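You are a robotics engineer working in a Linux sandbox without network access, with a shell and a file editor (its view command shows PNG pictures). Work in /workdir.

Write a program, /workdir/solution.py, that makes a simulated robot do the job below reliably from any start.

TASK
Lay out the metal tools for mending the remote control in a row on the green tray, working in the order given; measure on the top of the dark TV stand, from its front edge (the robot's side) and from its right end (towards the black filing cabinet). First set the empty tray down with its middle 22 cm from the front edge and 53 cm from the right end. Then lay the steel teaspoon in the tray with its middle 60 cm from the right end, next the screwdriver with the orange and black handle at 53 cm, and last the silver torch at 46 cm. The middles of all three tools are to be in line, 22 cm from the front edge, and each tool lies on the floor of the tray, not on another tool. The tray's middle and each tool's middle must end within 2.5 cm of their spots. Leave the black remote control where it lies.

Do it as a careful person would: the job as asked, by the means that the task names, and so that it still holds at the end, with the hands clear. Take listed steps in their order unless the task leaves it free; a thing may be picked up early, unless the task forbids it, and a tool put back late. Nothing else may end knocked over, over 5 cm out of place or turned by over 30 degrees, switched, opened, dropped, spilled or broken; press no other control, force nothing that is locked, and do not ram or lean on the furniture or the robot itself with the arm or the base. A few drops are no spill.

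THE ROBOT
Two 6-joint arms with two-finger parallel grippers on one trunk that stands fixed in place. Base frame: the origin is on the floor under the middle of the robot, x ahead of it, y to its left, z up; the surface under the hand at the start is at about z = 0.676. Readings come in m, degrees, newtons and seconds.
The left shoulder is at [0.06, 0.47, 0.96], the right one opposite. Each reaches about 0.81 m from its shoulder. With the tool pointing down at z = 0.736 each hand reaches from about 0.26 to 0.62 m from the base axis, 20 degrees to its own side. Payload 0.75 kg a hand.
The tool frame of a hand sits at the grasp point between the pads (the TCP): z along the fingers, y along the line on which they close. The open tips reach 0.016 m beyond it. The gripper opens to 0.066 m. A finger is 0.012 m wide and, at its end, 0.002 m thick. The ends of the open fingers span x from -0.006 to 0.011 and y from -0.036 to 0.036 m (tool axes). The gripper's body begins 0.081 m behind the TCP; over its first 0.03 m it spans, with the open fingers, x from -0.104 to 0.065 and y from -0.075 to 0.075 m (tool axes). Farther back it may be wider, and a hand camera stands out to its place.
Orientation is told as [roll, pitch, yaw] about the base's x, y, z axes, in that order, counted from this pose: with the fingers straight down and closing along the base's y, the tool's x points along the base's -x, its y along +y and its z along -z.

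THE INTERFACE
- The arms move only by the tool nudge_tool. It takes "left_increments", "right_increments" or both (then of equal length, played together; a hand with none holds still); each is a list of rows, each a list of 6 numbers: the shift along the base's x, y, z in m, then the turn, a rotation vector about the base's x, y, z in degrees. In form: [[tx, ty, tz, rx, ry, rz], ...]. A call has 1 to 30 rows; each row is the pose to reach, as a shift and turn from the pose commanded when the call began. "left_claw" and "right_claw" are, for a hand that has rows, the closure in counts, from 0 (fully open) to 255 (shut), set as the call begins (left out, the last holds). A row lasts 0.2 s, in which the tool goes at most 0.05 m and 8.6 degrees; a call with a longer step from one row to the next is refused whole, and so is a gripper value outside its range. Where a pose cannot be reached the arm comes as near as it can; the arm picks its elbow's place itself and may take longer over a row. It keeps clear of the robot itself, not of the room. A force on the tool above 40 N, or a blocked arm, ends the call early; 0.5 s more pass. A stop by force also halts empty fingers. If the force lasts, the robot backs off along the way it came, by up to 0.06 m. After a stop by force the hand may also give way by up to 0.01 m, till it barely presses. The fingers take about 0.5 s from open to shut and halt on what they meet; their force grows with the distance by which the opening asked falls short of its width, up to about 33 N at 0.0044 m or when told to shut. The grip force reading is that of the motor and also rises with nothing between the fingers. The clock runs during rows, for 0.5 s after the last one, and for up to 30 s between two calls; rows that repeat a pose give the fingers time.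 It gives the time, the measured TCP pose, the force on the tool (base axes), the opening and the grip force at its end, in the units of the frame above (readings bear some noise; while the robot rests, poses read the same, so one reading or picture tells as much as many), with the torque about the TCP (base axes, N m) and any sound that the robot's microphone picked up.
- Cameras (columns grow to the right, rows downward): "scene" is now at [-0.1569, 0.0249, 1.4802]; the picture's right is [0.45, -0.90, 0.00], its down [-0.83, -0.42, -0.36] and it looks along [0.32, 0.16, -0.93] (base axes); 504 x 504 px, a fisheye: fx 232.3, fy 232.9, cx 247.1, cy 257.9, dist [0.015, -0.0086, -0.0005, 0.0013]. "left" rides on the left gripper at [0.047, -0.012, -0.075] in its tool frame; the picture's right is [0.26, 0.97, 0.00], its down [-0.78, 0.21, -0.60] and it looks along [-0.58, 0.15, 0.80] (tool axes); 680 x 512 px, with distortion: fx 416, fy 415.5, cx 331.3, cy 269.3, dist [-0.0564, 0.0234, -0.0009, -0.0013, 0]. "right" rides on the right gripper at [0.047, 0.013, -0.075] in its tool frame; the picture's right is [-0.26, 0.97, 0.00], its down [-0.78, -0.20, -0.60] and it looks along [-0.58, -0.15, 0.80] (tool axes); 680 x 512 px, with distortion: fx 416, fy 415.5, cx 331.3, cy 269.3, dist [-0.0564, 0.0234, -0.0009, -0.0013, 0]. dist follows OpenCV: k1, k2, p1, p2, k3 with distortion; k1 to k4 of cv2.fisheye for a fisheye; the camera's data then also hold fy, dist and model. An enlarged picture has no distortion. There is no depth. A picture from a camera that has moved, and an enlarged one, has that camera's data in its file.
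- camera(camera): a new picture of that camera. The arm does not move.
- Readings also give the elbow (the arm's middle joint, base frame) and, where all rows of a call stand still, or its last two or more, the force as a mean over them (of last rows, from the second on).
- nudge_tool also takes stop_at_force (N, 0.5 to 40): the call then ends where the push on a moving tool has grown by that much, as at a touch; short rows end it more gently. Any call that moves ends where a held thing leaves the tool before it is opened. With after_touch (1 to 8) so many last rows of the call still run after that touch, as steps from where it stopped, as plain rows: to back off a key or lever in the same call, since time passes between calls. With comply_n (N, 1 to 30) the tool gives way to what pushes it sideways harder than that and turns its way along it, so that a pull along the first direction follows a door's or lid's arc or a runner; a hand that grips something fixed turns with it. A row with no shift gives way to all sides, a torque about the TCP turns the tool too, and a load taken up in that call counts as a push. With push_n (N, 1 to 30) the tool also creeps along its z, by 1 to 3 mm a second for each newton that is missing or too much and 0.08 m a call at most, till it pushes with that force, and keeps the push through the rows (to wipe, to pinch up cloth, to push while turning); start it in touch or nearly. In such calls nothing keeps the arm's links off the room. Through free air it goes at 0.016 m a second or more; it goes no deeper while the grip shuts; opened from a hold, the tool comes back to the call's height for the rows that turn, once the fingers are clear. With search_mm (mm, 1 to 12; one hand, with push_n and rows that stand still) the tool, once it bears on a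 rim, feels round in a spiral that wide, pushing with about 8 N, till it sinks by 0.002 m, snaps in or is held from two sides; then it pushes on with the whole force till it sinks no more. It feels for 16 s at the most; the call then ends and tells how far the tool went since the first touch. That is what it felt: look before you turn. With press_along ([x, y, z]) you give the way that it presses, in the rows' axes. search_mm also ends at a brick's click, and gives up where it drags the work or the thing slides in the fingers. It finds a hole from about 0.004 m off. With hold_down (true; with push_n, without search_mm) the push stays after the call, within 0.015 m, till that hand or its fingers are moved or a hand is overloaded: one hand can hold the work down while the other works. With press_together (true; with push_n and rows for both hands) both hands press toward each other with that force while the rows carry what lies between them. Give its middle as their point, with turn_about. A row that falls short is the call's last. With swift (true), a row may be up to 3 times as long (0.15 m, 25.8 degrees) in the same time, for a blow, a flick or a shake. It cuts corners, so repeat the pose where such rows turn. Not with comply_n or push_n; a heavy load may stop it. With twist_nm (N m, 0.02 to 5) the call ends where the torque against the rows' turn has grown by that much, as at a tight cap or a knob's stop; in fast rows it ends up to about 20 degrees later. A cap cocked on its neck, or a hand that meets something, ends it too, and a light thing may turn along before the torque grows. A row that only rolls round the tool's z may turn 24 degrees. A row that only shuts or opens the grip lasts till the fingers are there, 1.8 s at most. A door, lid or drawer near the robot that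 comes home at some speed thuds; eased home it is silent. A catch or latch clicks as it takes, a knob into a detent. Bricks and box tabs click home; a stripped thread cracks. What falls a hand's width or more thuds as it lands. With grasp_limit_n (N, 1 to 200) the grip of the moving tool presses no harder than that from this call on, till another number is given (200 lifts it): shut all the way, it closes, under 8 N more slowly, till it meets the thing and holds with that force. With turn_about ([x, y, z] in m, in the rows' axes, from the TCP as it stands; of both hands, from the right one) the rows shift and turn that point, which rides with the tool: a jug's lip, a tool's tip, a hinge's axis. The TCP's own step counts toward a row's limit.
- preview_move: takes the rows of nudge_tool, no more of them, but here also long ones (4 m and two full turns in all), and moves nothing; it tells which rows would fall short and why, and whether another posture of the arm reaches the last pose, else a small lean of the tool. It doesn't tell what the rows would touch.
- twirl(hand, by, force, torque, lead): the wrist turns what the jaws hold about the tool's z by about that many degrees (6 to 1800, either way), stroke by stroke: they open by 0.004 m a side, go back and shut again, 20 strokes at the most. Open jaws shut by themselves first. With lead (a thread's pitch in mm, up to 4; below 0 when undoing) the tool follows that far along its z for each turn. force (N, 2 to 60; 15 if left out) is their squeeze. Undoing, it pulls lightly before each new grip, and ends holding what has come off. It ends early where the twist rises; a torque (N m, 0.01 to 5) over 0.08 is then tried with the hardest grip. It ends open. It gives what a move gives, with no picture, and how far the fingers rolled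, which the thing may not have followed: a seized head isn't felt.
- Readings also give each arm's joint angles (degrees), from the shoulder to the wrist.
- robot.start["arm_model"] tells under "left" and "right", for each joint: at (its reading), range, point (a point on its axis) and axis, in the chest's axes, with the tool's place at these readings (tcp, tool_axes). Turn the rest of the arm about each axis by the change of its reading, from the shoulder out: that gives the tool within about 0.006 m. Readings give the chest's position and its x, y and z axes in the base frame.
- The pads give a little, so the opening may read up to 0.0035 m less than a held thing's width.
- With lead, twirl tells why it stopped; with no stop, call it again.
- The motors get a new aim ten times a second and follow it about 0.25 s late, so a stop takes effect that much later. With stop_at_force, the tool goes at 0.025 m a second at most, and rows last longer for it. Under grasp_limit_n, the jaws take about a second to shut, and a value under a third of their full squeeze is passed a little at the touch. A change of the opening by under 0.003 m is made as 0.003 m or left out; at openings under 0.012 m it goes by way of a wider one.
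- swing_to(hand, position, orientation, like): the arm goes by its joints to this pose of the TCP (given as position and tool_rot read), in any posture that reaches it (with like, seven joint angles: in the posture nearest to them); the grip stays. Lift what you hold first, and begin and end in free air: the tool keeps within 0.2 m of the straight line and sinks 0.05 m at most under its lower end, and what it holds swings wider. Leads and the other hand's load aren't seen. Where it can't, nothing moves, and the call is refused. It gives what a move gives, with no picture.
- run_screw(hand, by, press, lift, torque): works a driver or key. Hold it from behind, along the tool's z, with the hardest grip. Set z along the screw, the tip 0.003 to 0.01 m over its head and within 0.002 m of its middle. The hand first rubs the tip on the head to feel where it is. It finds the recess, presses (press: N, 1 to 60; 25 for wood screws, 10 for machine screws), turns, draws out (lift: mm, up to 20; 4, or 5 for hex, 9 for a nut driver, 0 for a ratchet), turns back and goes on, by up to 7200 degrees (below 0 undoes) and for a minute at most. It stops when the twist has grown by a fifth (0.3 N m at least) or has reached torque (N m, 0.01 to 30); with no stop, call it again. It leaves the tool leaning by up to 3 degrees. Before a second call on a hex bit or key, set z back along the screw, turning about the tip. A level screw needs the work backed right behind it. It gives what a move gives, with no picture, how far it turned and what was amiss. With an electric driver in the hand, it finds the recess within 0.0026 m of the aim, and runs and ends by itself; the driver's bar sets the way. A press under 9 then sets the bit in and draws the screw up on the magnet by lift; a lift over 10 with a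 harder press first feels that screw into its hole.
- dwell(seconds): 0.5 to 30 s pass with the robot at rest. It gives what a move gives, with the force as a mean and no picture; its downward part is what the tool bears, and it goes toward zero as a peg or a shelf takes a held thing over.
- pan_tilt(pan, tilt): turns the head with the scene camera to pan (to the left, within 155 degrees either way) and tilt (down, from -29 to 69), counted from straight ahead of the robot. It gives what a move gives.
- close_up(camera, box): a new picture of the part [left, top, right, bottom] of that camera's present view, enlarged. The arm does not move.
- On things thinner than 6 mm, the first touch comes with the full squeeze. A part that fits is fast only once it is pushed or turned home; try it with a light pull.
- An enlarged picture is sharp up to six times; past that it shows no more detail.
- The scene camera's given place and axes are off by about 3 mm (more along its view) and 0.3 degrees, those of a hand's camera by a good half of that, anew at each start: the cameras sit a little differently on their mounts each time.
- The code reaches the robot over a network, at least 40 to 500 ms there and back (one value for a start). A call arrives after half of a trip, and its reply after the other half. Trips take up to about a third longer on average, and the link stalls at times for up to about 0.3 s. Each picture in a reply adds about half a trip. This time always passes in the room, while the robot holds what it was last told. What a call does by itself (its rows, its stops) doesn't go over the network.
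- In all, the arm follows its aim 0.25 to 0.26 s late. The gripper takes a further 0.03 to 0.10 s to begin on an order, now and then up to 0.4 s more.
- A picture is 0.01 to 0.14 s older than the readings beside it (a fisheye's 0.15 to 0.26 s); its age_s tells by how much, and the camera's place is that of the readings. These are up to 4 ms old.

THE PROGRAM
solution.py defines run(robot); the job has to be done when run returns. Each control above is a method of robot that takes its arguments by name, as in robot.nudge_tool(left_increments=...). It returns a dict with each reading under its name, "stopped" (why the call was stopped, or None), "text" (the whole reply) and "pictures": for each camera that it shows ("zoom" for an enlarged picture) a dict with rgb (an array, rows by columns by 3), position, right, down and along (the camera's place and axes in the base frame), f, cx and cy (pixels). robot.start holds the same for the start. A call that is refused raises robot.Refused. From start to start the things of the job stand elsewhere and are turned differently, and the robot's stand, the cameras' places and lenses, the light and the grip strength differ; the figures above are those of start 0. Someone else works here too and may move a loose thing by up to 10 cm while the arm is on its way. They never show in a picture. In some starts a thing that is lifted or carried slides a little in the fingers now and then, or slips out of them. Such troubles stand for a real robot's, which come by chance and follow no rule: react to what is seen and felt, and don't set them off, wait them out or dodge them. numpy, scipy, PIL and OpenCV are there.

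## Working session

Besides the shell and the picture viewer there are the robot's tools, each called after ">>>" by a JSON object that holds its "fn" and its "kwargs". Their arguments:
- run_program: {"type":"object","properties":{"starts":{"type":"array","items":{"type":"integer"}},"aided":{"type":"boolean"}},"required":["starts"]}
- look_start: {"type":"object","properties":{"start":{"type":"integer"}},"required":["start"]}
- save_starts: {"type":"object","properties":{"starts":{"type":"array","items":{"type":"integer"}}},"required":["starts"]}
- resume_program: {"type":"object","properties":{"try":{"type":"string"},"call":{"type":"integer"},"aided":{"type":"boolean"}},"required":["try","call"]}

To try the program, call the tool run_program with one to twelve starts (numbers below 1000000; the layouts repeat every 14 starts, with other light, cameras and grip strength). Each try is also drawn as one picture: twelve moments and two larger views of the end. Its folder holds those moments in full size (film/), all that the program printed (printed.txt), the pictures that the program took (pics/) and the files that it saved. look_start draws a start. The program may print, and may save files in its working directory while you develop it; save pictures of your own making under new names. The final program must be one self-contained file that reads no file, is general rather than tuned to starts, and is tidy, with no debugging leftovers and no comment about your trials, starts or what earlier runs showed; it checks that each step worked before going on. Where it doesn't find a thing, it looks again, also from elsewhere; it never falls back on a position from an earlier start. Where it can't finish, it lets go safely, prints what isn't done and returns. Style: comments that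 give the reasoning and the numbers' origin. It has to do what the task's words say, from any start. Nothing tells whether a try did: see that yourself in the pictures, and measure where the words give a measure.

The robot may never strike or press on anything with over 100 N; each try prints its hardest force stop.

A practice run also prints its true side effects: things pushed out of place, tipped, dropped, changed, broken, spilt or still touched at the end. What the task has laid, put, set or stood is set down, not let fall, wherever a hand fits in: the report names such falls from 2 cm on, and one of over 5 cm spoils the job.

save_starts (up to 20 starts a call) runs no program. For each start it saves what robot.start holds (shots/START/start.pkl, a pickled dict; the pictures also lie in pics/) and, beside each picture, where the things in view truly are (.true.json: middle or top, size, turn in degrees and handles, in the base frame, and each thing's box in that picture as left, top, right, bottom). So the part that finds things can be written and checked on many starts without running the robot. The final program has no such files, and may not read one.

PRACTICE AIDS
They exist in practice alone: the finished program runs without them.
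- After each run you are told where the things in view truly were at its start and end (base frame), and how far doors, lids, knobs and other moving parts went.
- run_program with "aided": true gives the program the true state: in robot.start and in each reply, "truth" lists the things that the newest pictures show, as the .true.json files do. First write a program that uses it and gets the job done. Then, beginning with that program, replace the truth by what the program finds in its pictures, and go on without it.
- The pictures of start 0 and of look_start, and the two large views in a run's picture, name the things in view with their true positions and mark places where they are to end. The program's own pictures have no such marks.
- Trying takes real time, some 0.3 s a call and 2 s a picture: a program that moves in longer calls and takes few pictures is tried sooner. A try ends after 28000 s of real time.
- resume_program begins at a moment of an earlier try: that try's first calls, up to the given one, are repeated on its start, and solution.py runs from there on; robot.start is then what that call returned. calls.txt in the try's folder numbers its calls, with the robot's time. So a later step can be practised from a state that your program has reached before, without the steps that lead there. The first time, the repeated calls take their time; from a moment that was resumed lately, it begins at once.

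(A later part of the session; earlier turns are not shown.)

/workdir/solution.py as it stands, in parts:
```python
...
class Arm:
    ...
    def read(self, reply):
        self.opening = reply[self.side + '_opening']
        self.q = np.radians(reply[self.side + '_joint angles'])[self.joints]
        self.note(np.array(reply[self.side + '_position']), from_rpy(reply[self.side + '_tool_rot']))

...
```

View /workdir/tmp/m.jpg

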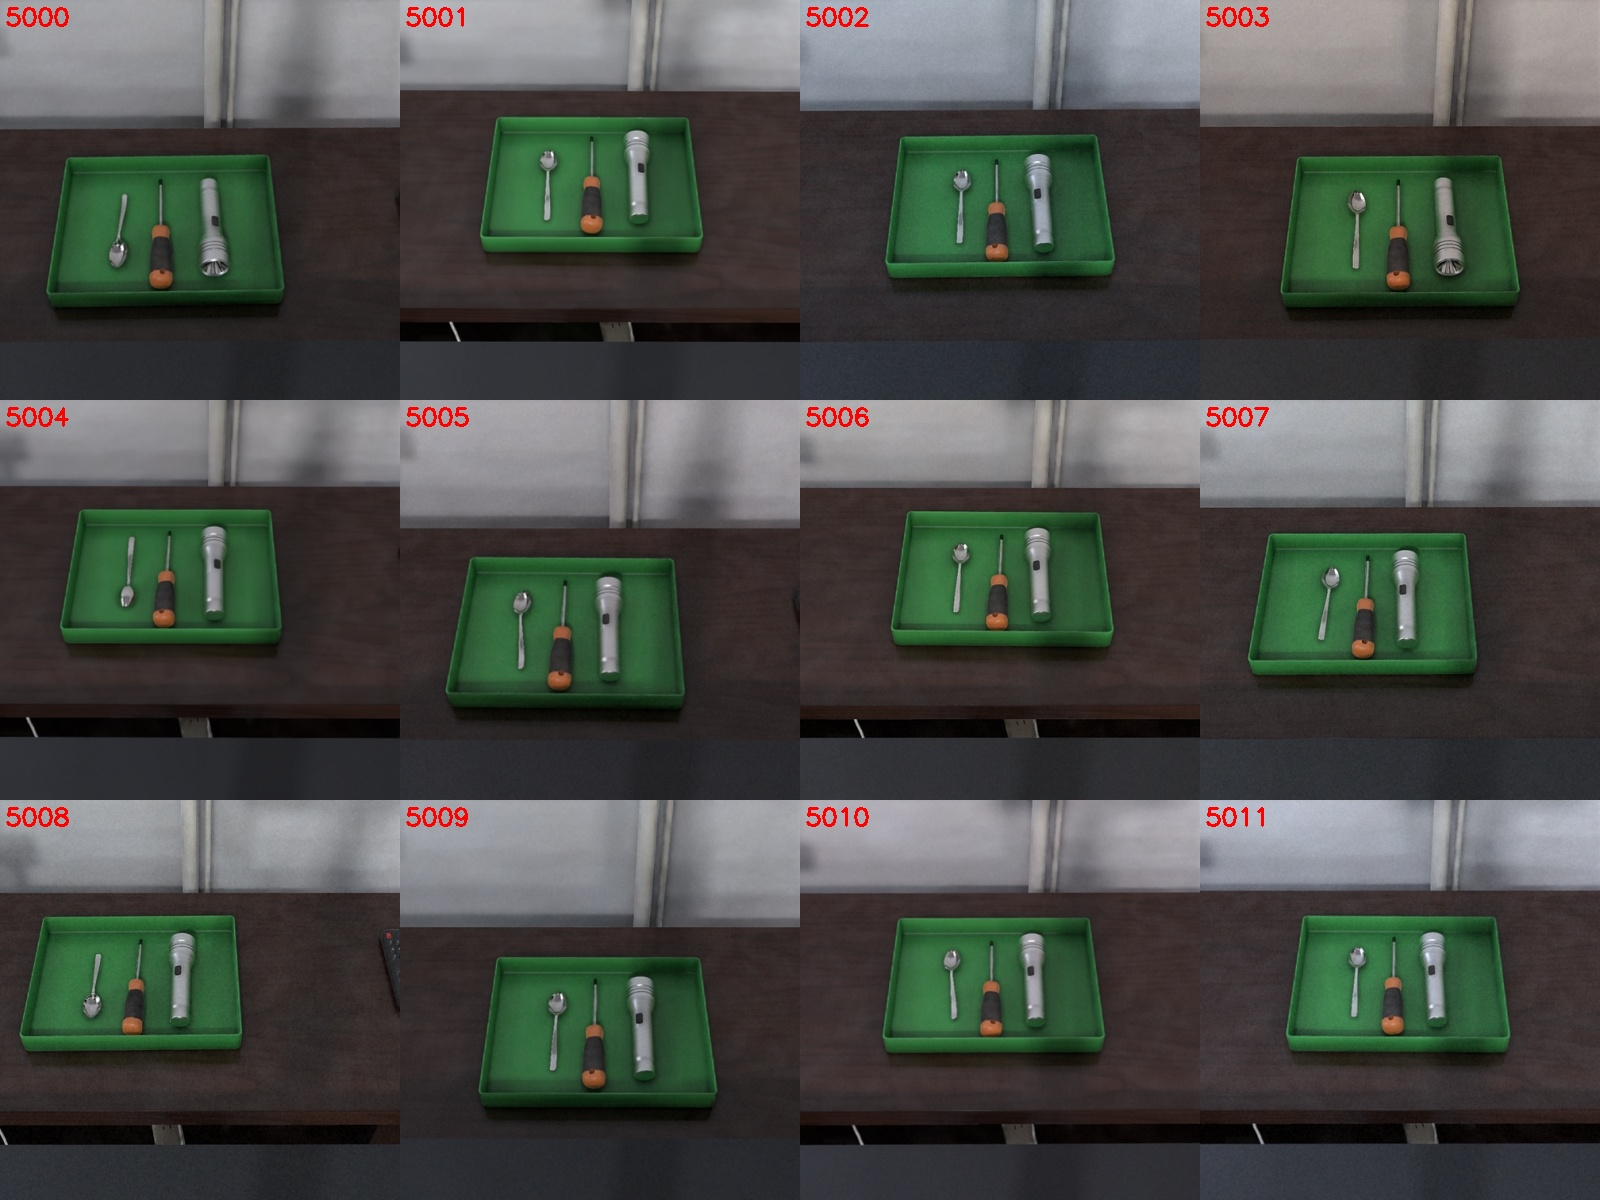

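>>> {"fn": "run_program", "kwargs": {"starts": [5012,5013,70006,70010,70013,70005,70002,70008,70011,70000,70007,70004], "aided": false}}

```text
start 5012: the program ran to its end; ended at 365 s after 243 calls; force stops 0; side effects: none; picture: runs/024_start5012/film.png
truly, at the start (base frame, m): tent peg tray middle [0.494, 0.187, 0.696], turned 0.0 degrees; tv stand top top [0.523, 0.079, 0.676], turned -90.0 degrees; teaspoon middle [0.315, -0.016, 0.683], turned -90.0 degrees; cross screwdriver middle [0.593, -0.123, 0.691], turned 0.0 degrees; torch middle [0.476, -0.205, 0.698], turned 0.0 degrees; remote control middle [0.52, -0.301, 0.685], turned -90.0 degrees
truly, at the end (base frame, m): tent peg tray middle [0.52, 0.105, 0.696], turned 1.0 degrees; tv stand top top [0.523, 0.079, 0.676], turned -90.0 degrees; teaspoon middle [0.527, 0.176, 0.687], turned 0.0 degrees; cross screwdriver middle [0.524, 0.111, 0.695], turned 1.0 degrees; torch middle [0.525, 0.032, 0.702], turned -1.0 degrees
left hand: tray to x 0.518, y 0.104
left hand: teaspoon to x 0.518, y 0.174
right hand: screwdriver to x 0.518, y 0.004
left hand: screwdriver to x 0.519, y 0.104
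right hand: torch to x 0.338, y -0.056
left hand: torch to x 0.519, y 0.034
left hand: torch to x 0.519, y 0.034
Done: tray 2 mm off, teaspoon 8 mm off, screwdriver 7 mm off, torch 8 mm off.

start 5013: the program ran to its end; ended at 295 s after 177 calls; force stops 0; side effects: none; picture: runs/024_start5013/film.png
truly, at the start (base frame, m): tent peg tray middle [0.438, 0.2, 0.696], turned 0.0 degrees; tv stand top top [0.473, -0.021, 0.676], turned -90.0 degrees; teaspoon middle [0.31, -0.227, 0.683], turned -90.0 degrees; cross screwdriver middle [0.582, -0.271, 0.691], turned 0.0 degrees; torch middle [0.449, -0.358, 0.698], turned 0.0 degrees; remote control middle [0.47, -0.51, 0.685], turned -90.0 degrees
truly, at the end (base frame, m): tent peg tray middle [0.469, 0.008, 0.696], turned 0.0 degrees; tv stand top top [0.473, -0.021, 0.676], turned -90.0 degrees; teaspoon middle [0.471, 0.08, 0.687], turned 0.0 degrees; cross screwdriver middle [0.472, 0.014, 0.695], turned -1.0 degrees; torch middle [0.473, -0.064, 0.702], turned 179.0 degrees; exercise ball middle [0.47, 0.687, 0.894], turned -90.0 degrees; remote control middle [0.47, -0.51, 0.685], turned -90.0 degrees
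left hand: tray to x 0.469, y 0.011
right hand: teaspoon to x 0.289, y -0.028
left hand: teaspoon to x 0.469, y 0.081
right hand: screwdriver to x 0.468, y 0.011
right hand: torch to x 0.468, y -0.059
Done: tray 1 mm off, teaspoon 3 mm off, screwdriver 6 mm off, torch 2 mm off.

start 70006: the program ran to its end; ended at 784 s after 427 calls; force stops 0; side effects: none; picture: runs/024_start70006/film.png
truly, at the start (base frame, m): tent peg tray middle [0.486, 0.299, 0.696], turned 0.0 degrees; tv stand top top [0.523, 0.029, 0.676], turned -90.0 degrees; teaspoon middle [0.398, -0.197, 0.683], turned -90.0 degrees; cross screwdriver middle [0.666, -0.148, 0.691], turned 0.0 degrees; torch middle [0.576, -0.242, 0.698], turned 0.0 degrees; remote control middle [0.52, -0.365, 0.685], turned -90.0 degrees
truly, at the end (base frame, m): tent peg tray middle [0.524, 0.05, 0.696], turned 1.0 degrees; tv stand top top [0.523, 0.029, 0.676], turned -90.0 degrees; teaspoon middle [0.521, 0.123, 0.687], turned 1.0 degrees; cross screwdriver middle [0.523, 0.052, 0.688], turned 0.0 degrees; torch middle [0.522, -0.013, 0.702], turned 3.0 degrees
right hand: screwdriver to x 0.527, y -0.166
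left hand: tray to x 0.506, y 0.054
the tray is not where it was seen
left hand: tray to x 0.506, y 0.054
right hand: teaspoon to x 0.326, y -0.016
left hand: teaspoon to x 0.507, y 0.124
the left arm stopped: stopped in row 1 (left hand): the held thing left the tool; the commanded pose is now the measured one
left hand: teaspoon to x 0.507, y 0.124
the fingers did not get the teaspoon
left hand: teaspoon to x 0.507, y 0.124
left hand: teaspoon to x 0.507, y 0.124
right hand: screwdriver to x 0.347, y -0.106
left hand: screwdriver to x 0.509, y 0.054
the left arm stopped: stopped in row 6 (left hand): the held thing left the tool; the commanded pose is now the measured one
left hand: screwdriver to x 0.509, y 0.054
the screwdriver does not seem to sit well in the fingers
left hand: screwdriver to x 0.510, y 0.054
right hand: torch to x 0.511, y -0.016
right hand: torch to x 0.511, y -0.016
Done: tray 11 mm off, teaspoon 5 mm off, screwdriver 9 mm off, torch 7 mm off.

start 70010: the program ran to its end; ended at 429 s after 286 calls; force stops 0; side effects: none; picture: runs/024_start70010/film.png
truly, at the start (base frame, m): tent peg tray middle [0.486, 0.169, 0.696], turned 0.0 degrees; tv stand top top [0.523, 0.079, 0.676], turned -90.0 degrees; teaspoon middle [0.36, -0.238, 0.683], turned -90.0 degrees; cross screwdriver middle [0.595, -0.104, 0.691], turned 0.0 degrees; torch middle [0.504, -0.276, 0.698], turned 0.0 degrees; remote control middle [0.556, -0.34, 0.685], turned -90.0 degrees
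truly, at the end (base frame, m): tent peg tray middle [0.522, 0.108, 0.696], turned 0.0 degrees; tv stand top top [0.523, 0.079, 0.676], turned -90.0 degrees; teaspoon middle [0.526, 0.173, 0.687], turned 179.0 degrees; cross screwdriver middle [0.526, 0.104, 0.695], turned 0.0 degrees; torch middle [0.527, 0.033, 0.702], turned -2.0 degrees
right hand: screwdriver to x 0.498, y -0.145
left hand: tray to x 0.518, y 0.105
right hand: teaspoon to x 0.338, y 0.006
left hand: teaspoon to x 0.518, y 0.175
right hand: screwdriver to x 0.518, y 0.005
left hand: screwdriver to x 0.518, y 0.105
right hand: torch to x 0.338, y -0.054
left hand: torch to x 0.519, y 0.035
Done: tray 4 mm off, teaspoon 4 mm off, screwdriver 3 mm off, torch 9 mm off.

start 70013: the program ran to its end; ended at 356 s after 216 calls; force stops 0; side effects: none; picture: runs/024_start70013/film.png
truly, at the start (base frame, m): tent peg tray middle [0.489, 0.204, 0.696], turned 0.0 degrees; tv stand top top [0.523, -0.021, 0.676], turned -90.0 degrees; teaspoon middle [0.347, -0.132, 0.683], turned -90.0 degrees; cross screwdriver middle [0.637, -0.216, 0.691], turned 0.0 degrees; torch middle [0.591, -0.304, 0.698], turned 0.0 degrees; remote control middle [0.482, -0.44, 0.685], turned -90.0 degrees
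truly, at the end (base frame, m): tent peg tray middle [0.52, 0.002, 0.696], turned 0.0 degrees; tv stand top top [0.523, -0.021, 0.676], turned -90.0 degrees; teaspoon middle [0.515, 0.071, 0.687], turned 1.0 degrees; cross screwdriver middle [0.519, 0.006, 0.695], turned -1.0 degrees; torch middle [0.522, -0.061, 0.702], turned 0.0 degrees; remote control middle [0.482, -0.44, 0.685], turned -90.0 degrees; exercise ball middle [0.52, 0.687, 0.894], turned -90.0 degrees
left hand: tray to x 0.508, y -0.000
the tray is not where it was seen
left hand: tray to x 0.508, y -0.000
right hand: teaspoon to x 0.328, y -0.012
left hand: teaspoon to x 0.509, y 0.070
the left arm stopped: stopped in row 12 (left hand): the held thing left the tool; the commanded pose is now the measured one
left hand: teaspoon to x 0.509, y 0.070
right hand: screwdriver to x 0.510, y 0.000
right hand: torch to x 0.511, y -0.070
Done: tray 4 mm off, teaspoon 5 mm off, screwdriver 5 mm off, torch 8 mm off.

start 70005: the program ran to its end; ended at 297 s after 178 calls; force stops 0; side effects: none; picture: runs/024_start70005/film.png
truly, at the start (base frame, m): tent peg tray middle [0.386, 0.122, 0.696], turned 0.0 degrees; tv stand top top [0.423, -0.021, 0.676], turned -90.0 degrees; teaspoon middle [0.274, -0.218, 0.683], turned -90.0 degrees; cross screwdriver middle [0.424, -0.229, 0.691], turned 0.0 degrees; torch middle [0.392, -0.37, 0.698], turned 0.0 degrees; remote control middle [0.42, -0.495, 0.685], turned -90.0 degrees
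truly, at the end (base frame, m): tent peg tray middle [0.419, 0.003, 0.696], turned -1.0 degrees; tv stand top top [0.423, -0.021, 0.676], turned -90.0 degrees; teaspoon middle [0.417, 0.073, 0.687], turned 180.0 degrees; cross screwdriver middle [0.421, 0.01, 0.695], turned -1.0 degrees; torch middle [0.425, -0.069, 0.702], turned 179.0 degrees; exercise ball middle [0.42, 0.687, 0.894], turned -90.0 degrees; remote control middle [0.42, -0.495, 0.685], turned -90.0 degrees
left hand: tray to x 0.412, y 0.005
right hand: teaspoon to x 0.332, y -0.005
left hand: teaspoon to x 0.414, y 0.075
right hand: screwdriver to x 0.413, y 0.005
right hand: torch to x 0.413, y -0.065
Done: tray 3 mm off, teaspoon 4 mm off, screwdriver 4 mm off, torch 6 mm off.

start 70002: the program ran to its end; ended at 347 s after 216 calls; force stops 0; side effects: none; picture: runs/024_start70002/film.png
truly, at the start (base frame, m): tent peg tray middle [0.41, 0.28, 0.696], turned 0.0 degrees; tv stand top top [0.423, 0.029, 0.676], turned -90.0 degrees; teaspoon middle [0.296, -0.074, 0.683], turned -90.0 degrees; cross screwdriver middle [0.551, -0.157, 0.691], turned 0.0 degrees; torch middle [0.368, -0.248, 0.698], turned 0.0 degrees; remote control middle [0.42, -0.348, 0.685], turned -90.0 degrees
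truly, at the end (base frame, m): tent peg tray middle [0.424, 0.049, 0.696], turned 0.0 degrees; tv stand top top [0.423, 0.029, 0.676], turned -90.0 degrees; teaspoon middle [0.424, 0.121, 0.687], turned 1.0 degrees; cross screwdriver middle [0.425, 0.06, 0.695], turned 0.0 degrees; torch middle [0.425, -0.013, 0.702], turned 179.0 degrees; remote control middle [0.42, -0.348, 0.685], turned -90.0 degrees; exercise ball middle [0.42, 0.737, 0.894], turned -90.0 degrees
right hand: screwdriver to x 0.539, y -0.348
left hand: teaspoon to x 0.583, y 0.401
left hand: tray to x 0.421, y 0.052
left hand: teaspoon to x 0.423, y 0.122
right hand: screwdriver to x 0.422, y 0.052
right hand: torch to x 0.423, y -0.018
Done: tray 4 mm off, teaspoon 2 mm off, screwdriver 9 mm off, torch 7 mm off.

start 70008: the program ran to its end; ended at 436 s after 238 calls; force stops 0; side effects: none; picture: runs/024_start70008/film.png
truly, at the start (base frame, m): tent peg tray middle [0.504, 0.263, 0.696], turned 0.0 degrees; tv stand top top [0.523, -0.021, 0.676], turned -90.0 degrees; teaspoon middle [0.313, -0.19, 0.683], turned -90.0 degrees; cross screwdriver middle [0.57, -0.233, 0.691], turned 0.0 degrees; torch middle [0.578, -0.3, 0.698], turned 0.0 degrees; remote control middle [0.551, -0.44, 0.685], turned -90.0 degrees
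truly, at the end (base frame, m): tent peg tray middle [0.519, 0.014, 0.696], turned 0.0 degrees; tv stand top top [0.523, -0.021, 0.676], turned -90.0 degrees; teaspoon middle [0.517, 0.081, 0.687], turned 180.0 degrees; cross screwdriver middle [0.524, 0.017, 0.695], turned 0.0 degrees; torch middle [0.518, -0.06, 0.702], turned 1.0 degrees; exercise ball middle [0.52, 0.687, 0.894], turned -90.0 degrees
left hand: tray to x 0.508, y 0.014
right hand: teaspoon to x 0.328, y 0.004
left hand: teaspoon to x 0.509, y 0.084
right hand: screwdriver to x 0.509, y 0.014
the right arm stopped: stopped in row 3 (right hand): the held thing left the tool; the commanded pose is now the measured one
right hand: screwdriver to x 0.509, y 0.014
right hand: torch to x 0.510, y -0.056
right hand: torch to x 0.510, y -0.056
Done: tray 5 mm off, teaspoon 1 mm off, screwdriver 9 mm off, torch 2 mm off.

start 70011: the program ran to its end; ended at 331 s after 214 calls; force stops 0; side effects: none; picture: runs/024_start70011/film.png
truly, at the start (base frame, m): tent peg tray middle [0.392, 0.264, 0.696], turned 0.0 degrees; tv stand top top [0.423, -0.021, 0.676], turned -90.0 degrees; teaspoon middle [0.295, -0.104, 0.683], turned -90.0 degrees; cross screwdriver middle [0.538, -0.201, 0.691], turned 0.0 degrees; torch middle [0.443, -0.323, 0.698], turned 0.0 degrees; remote control middle [0.42, -0.388, 0.685], turned -90.0 degrees
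truly, at the end (base frame, m): tent peg tray middle [0.422, 0.006, 0.696], turned 0.0 degrees; tv stand top top [0.423, -0.021, 0.676], turned -90.0 degrees; teaspoon middle [0.425, 0.076, 0.687], turned 1.0 degrees; cross screwdriver middle [0.422, 0.008, 0.695], turned 0.0 degrees; torch middle [0.425, -0.067, 0.702], turned 179.0 degrees; exercise ball middle [0.42, 0.687, 0.894], turned -90.0 degrees; remote control middle [0.42, -0.388, 0.685], turned -90.0 degrees
right hand: screwdriver to x 0.518, y -0.249
left hand: teaspoon to x 0.578, y 0.351
left hand: tray to x 0.418, y 0.001
left hand: teaspoon to x 0.419, y 0.071
right hand: screwdriver to x 0.420, y 0.001
right hand: torch to x 0.420, y -0.069
Done: tray 5 mm off, teaspoon 5 mm off, screwdriver 4 mm off, torch 4 mm off.

start 70000: the program ran to its end; ended at 344 s after 246 calls; force stops 0; side effects: none; picture: runs/024_start70000/film.png
truly, at the start (base frame, m): tent peg tray middle [0.494, 0.187, 0.696], turned 0.0 degrees; tv stand top top [0.523, 0.079, 0.676], turned -90.0 degrees; teaspoon middle [0.315, -0.016, 0.683], turned -90.0 degrees; cross screwdriver middle [0.593, -0.123, 0.691], turned 0.0 degrees; torch middle [0.476, -0.205, 0.698], turned 0.0 degrees; remote control middle [0.52, -0.301, 0.685], turned -90.0 degrees
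truly, at the end (base frame, m): tent peg tray middle [0.523, 0.102, 0.696], turned 1.0 degrees; tv stand top top [0.523, 0.079, 0.676], turned -90.0 degrees; teaspoon middle [0.527, 0.171, 0.687], turned 0.0 degrees; cross screwdriver middle [0.526, 0.106, 0.695], turned 0.0 degrees; torch middle [0.527, 0.028, 0.702], turned -1.0 degrees
left hand: tray to x 0.526, y 0.098
left hand: teaspoon to x 0.526, y 0.168
right hand: screwdriver to x 0.526, y -0.002
left hand: screwdriver to x 0.527, y 0.098
right hand: torch to x 0.347, y -0.063
left hand: torch to x 0.528, y 0.028
left hand: torch to x 0.528, y 0.028
Done: tray 3 mm off, teaspoon 5 mm off, screwdriver 6 mm off, torch 8 mm off.

start 70007: the program ran to its end; ended at 379 s after 226 calls; force stops 0; side effects: none; picture: runs/024_start70007/film.png
truly, at the start (base frame, m): tent peg tray middle [0.386, 0.149, 0.696], turned 0.0 degrees; tv stand top top [0.423, 0.029, 0.676], turned -90.0 degrees; teaspoon middle [0.297, -0.138, 0.683], turned -90.0 degrees; cross screwdriver middle [0.498, -0.15, 0.691], turned 0.0 degrees; torch middle [0.469, -0.253, 0.698], turned 0.0 degrees; remote control middle [0.42, -0.334, 0.685], turned -90.0 degrees; plastic table top middle [0.746, -0.412, 0.6], turned -90.0 degrees
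truly, at the end (base frame, m): tent peg tray middle [0.428, 0.048, 0.696], turned 0.0 degrees; tv stand top top [0.423, 0.029, 0.676], turned -90.0 degrees; teaspoon middle [0.428, 0.119, 0.687], turned 0.0 degrees; cross screwdriver middle [0.425, 0.055, 0.695], turned 0.0 degrees; torch middle [0.419, -0.015, 0.702], turned 1.0 degrees; remote control middle [0.42, -0.334, 0.685], turned -90.0 degrees; exercise ball middle [0.42, 0.737, 0.894], turned -90.0 degrees
right hand: screwdriver to x 0.528, y -0.171
left hand: teaspoon to x 0.409, y 0.370
the teaspoon has moved
left hand: tray to x 0.428, y 0.050
right hand: teaspoon to x 0.368, y -0.020
left hand: teaspoon to x 0.431, y 0.120
right hand: screwdriver to x 0.431, y 0.050
right hand: torch to x 0.431, y -0.020
Done: tray 6 mm off, teaspoon 5 mm off, screwdriver 7 mm off, torch 6 mm off.

start 70004: the program ran to its end; ended at 282 s after 207 calls; force stops 0; side effects: none; picture: runs/024_start70004/film.png
truly, at the start (base frame, m): tent peg tray middle [0.457, 0.28, 0.696], turned 0.0 degrees; tv stand top top [0.473, -0.021, 0.676], turned -90.0 degrees; teaspoon middle [0.345, -0.154, 0.683], turned -90.0 degrees; cross screwdriver middle [0.608, -0.193, 0.691], turned 0.0 degrees; torch middle [0.498, -0.325, 0.698], turned 0.0 degrees; remote control middle [0.515, -0.44, 0.685], turned -90.0 degrees
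truly, at the end (base frame, m): tent peg tray middle [0.468, 0.005, 0.696], turned 0.0 degrees; tv stand top top [0.473, -0.021, 0.676], turned -90.0 degrees; teaspoon middle [0.474, 0.073, 0.687], turned 0.0 degrees; cross screwdriver middle [0.472, 0.011, 0.695], turned -2.0 degrees; torch middle [0.471, -0.058, 0.702], turned 0.0 degrees; exercise ball middle [0.47, 0.687, 0.894], turned -90.0 degrees; remote control middle [0.515, -0.44, 0.685], turned -90.0 degrees
right hand: screwdriver to x 0.569, y -0.234
right hand: teaspoon to x 0.289, y -0.024
left hand: tray to x 0.469, y 0.016
left hand: teaspoon to x 0.469, y 0.086
right hand: screwdriver to x 0.469, y 0.016
right hand: torch to x 0.469, y -0.054
Done: tray 1 mm off, teaspoon 5 mm off, screwdriver 5 mm off, torch 7 mm off.
```

```bash
cd /workdir; python3 - <<'E'
import numpy as np,glob,cv2
D={5012:(523,79, 520,105, 527,176, 524,111, 525,32),5013:(473,-21, 469,8, 471,80, 472,14, 473,-64),70006:(523,29, 524,50, 521,123, 523,52, 522,-13),
70010:(523,79, 522,108, 526,173, 526,104, 527,33),70013:(523,-21, 520,2, 515,71, 519,6, 522,-61),70005:(423,-21, 419,3, 417,73, 421,10, 425,-69),
70002:(423,29, 424,49, 424,121, 425,60, 425,-13),70008:(523,-21, 519,14, 517,81, 524,17, 518,-60),70011:(423,-21, 422,6, 425,76, 422,8, 425,-67),
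70000:(523,79, 523,102, 527,171, 526,106, 527,28),70007:(423,29, 428,48, 428,119, 425,55, 419,-15),70004:(473,-21, 468,5, 474,73, 472,11, 471,-58)}
ims=[]
for s,v in D.items():
    g=np.array(v[:2])+[-5,21]; e=np.reshape(v[2:],(4,2))-g-[[0,0],[0,70],[0,0],[0,-70]]; print(s,np.linalg.norm(e,axis=1).round())
    f=sorted(glob.glob(f'/workdir/runs/024_start{s}/pics/*zoom*.png'))[-1]; im=cv2.resize(cv2.imread(f),(400,400),interpolation=cv2.INTER_AREA)
    cv2.putText(im,str(s),(5,25),0,.8,(0,0,255),2); ims.append(im)
cv2.imwrite('/workdir/tmp/m.jpg',np.vstack([np.hstack(ims[i:i+4]) for i in (0,4,8)]))
E
echo slips; grep -c -E "left the tool|slipped out" runs/02[34]_*/printed.txt | grep -v ":0"; echo missed; grep -l "did not get" runs/02[34]_*/printed.txt; md5sum solution.py runs/023_start5000/solution.py runs/024_start70004/solution.py; ls runs/024_start70006/pics | grep png | tail -22 | tr '\n' ' '
```

```text
5012 [ 5. 11. 13.  7.]
5013 [ 8. 10. 15.  8.]
70006 [6. 4. 5. 8.]
70010 [9. 9. 9. 9.]
70013 [ 3.  3.  6. 10.]
70005 [ 3.  3. 10.  7.]
70002 [ 6.  6. 12. 10.]
70008 [14. 11. 18. 10.]
70011 [7. 9. 9. 8.]
70000 [ 5.  9. 10.  9.]
70007 [10. 10.  9.  5.]
70004 [ 5.  7. 12. 12.]
slips
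runs/023_start5000/printed.txt:1
runs/023_start5001/printed.txt:1
runs/023_start5003/printed.txt:1
runs/023_start5004/printed.txt:2
runs/023_start5008/printed.txt:1
runs/024_start70006/printed.txt:2
runs/024_start70008/printed.txt:1
runs/024_start70013/printed.txt:1
missed
runs/024_start70006/printed.txt
e5e2264bcdb249b8bbf72ece61da82e9  solution.py
e5e2264bcdb249b8bbf72ece61da82e9  runs/023_start5000/solution.py
e5e2264bcdb249b8bbf72ece61da82e9  runs/024_start70004/solution.py
410_zoom.png 413_right.png 415_right.png 418_right.png 421_right.png 426_right.png 428_zoom.png 430_zoom.png 431_right.png 442_zoom.png 443_zoom.png 444_zoom.png 448_right.png 450_right.png 453_right.png 455_right.png 460_right.png 462_zoom.png 463_right.png 475_zoom.png 476_zoom.png 477_zoom.png 
```

View /workdir/tmp/m.jpg

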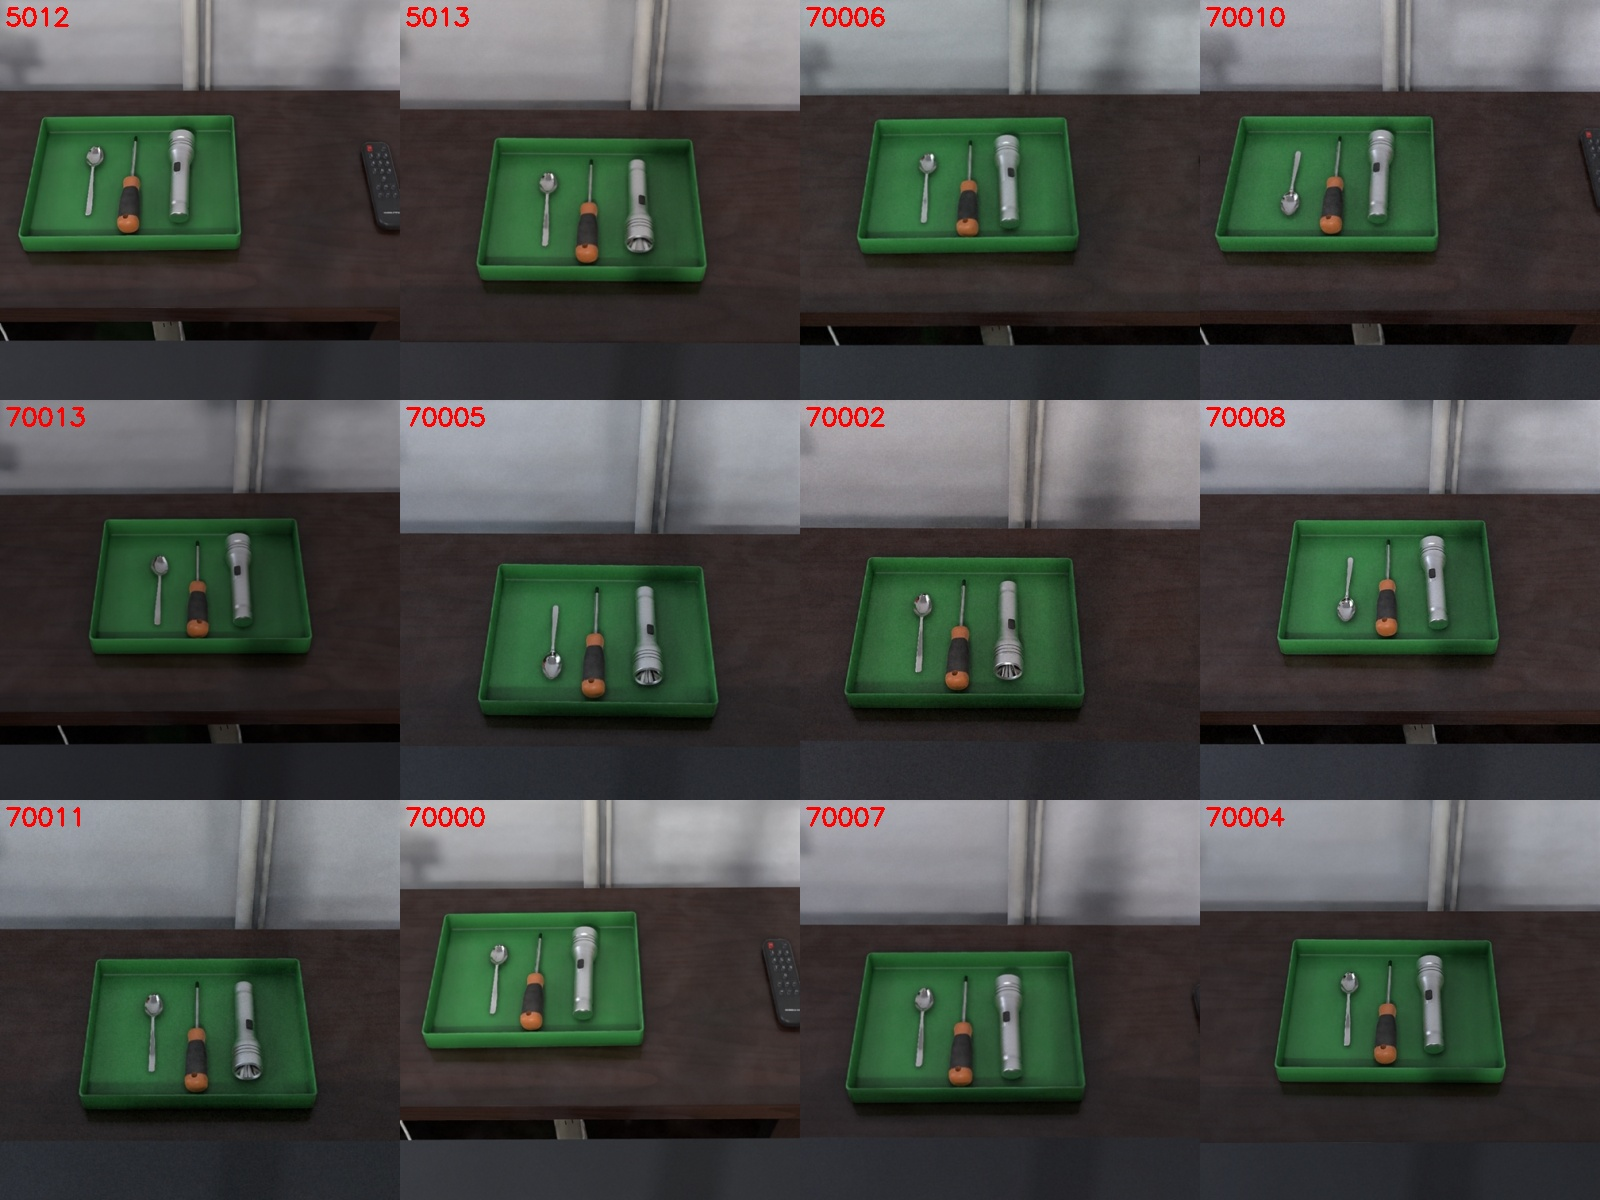

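```bash
cd /workdir && md5sum solution.py && wc -l solution.py && python3 -c "import ast;ast.parse(open('solution.py').read());print('parses')" && grep -nE "open\(|truth|pickle|imwrite|\.save\(" solution.py; ls runs | tail -3; for r in runs/023 runs/024; do find $r -name 'solution.py' -exec md5sum {} + | head -2; done
```

```text
e5e2264bcdb249b8bbf72ece61da82e9  solution.py
1421 solution.py
parses
024_start70010
024_start70011
024_start70013find: ‘runs/023’: No such file or directory
find: ‘runs/024’: No such file or directory
```

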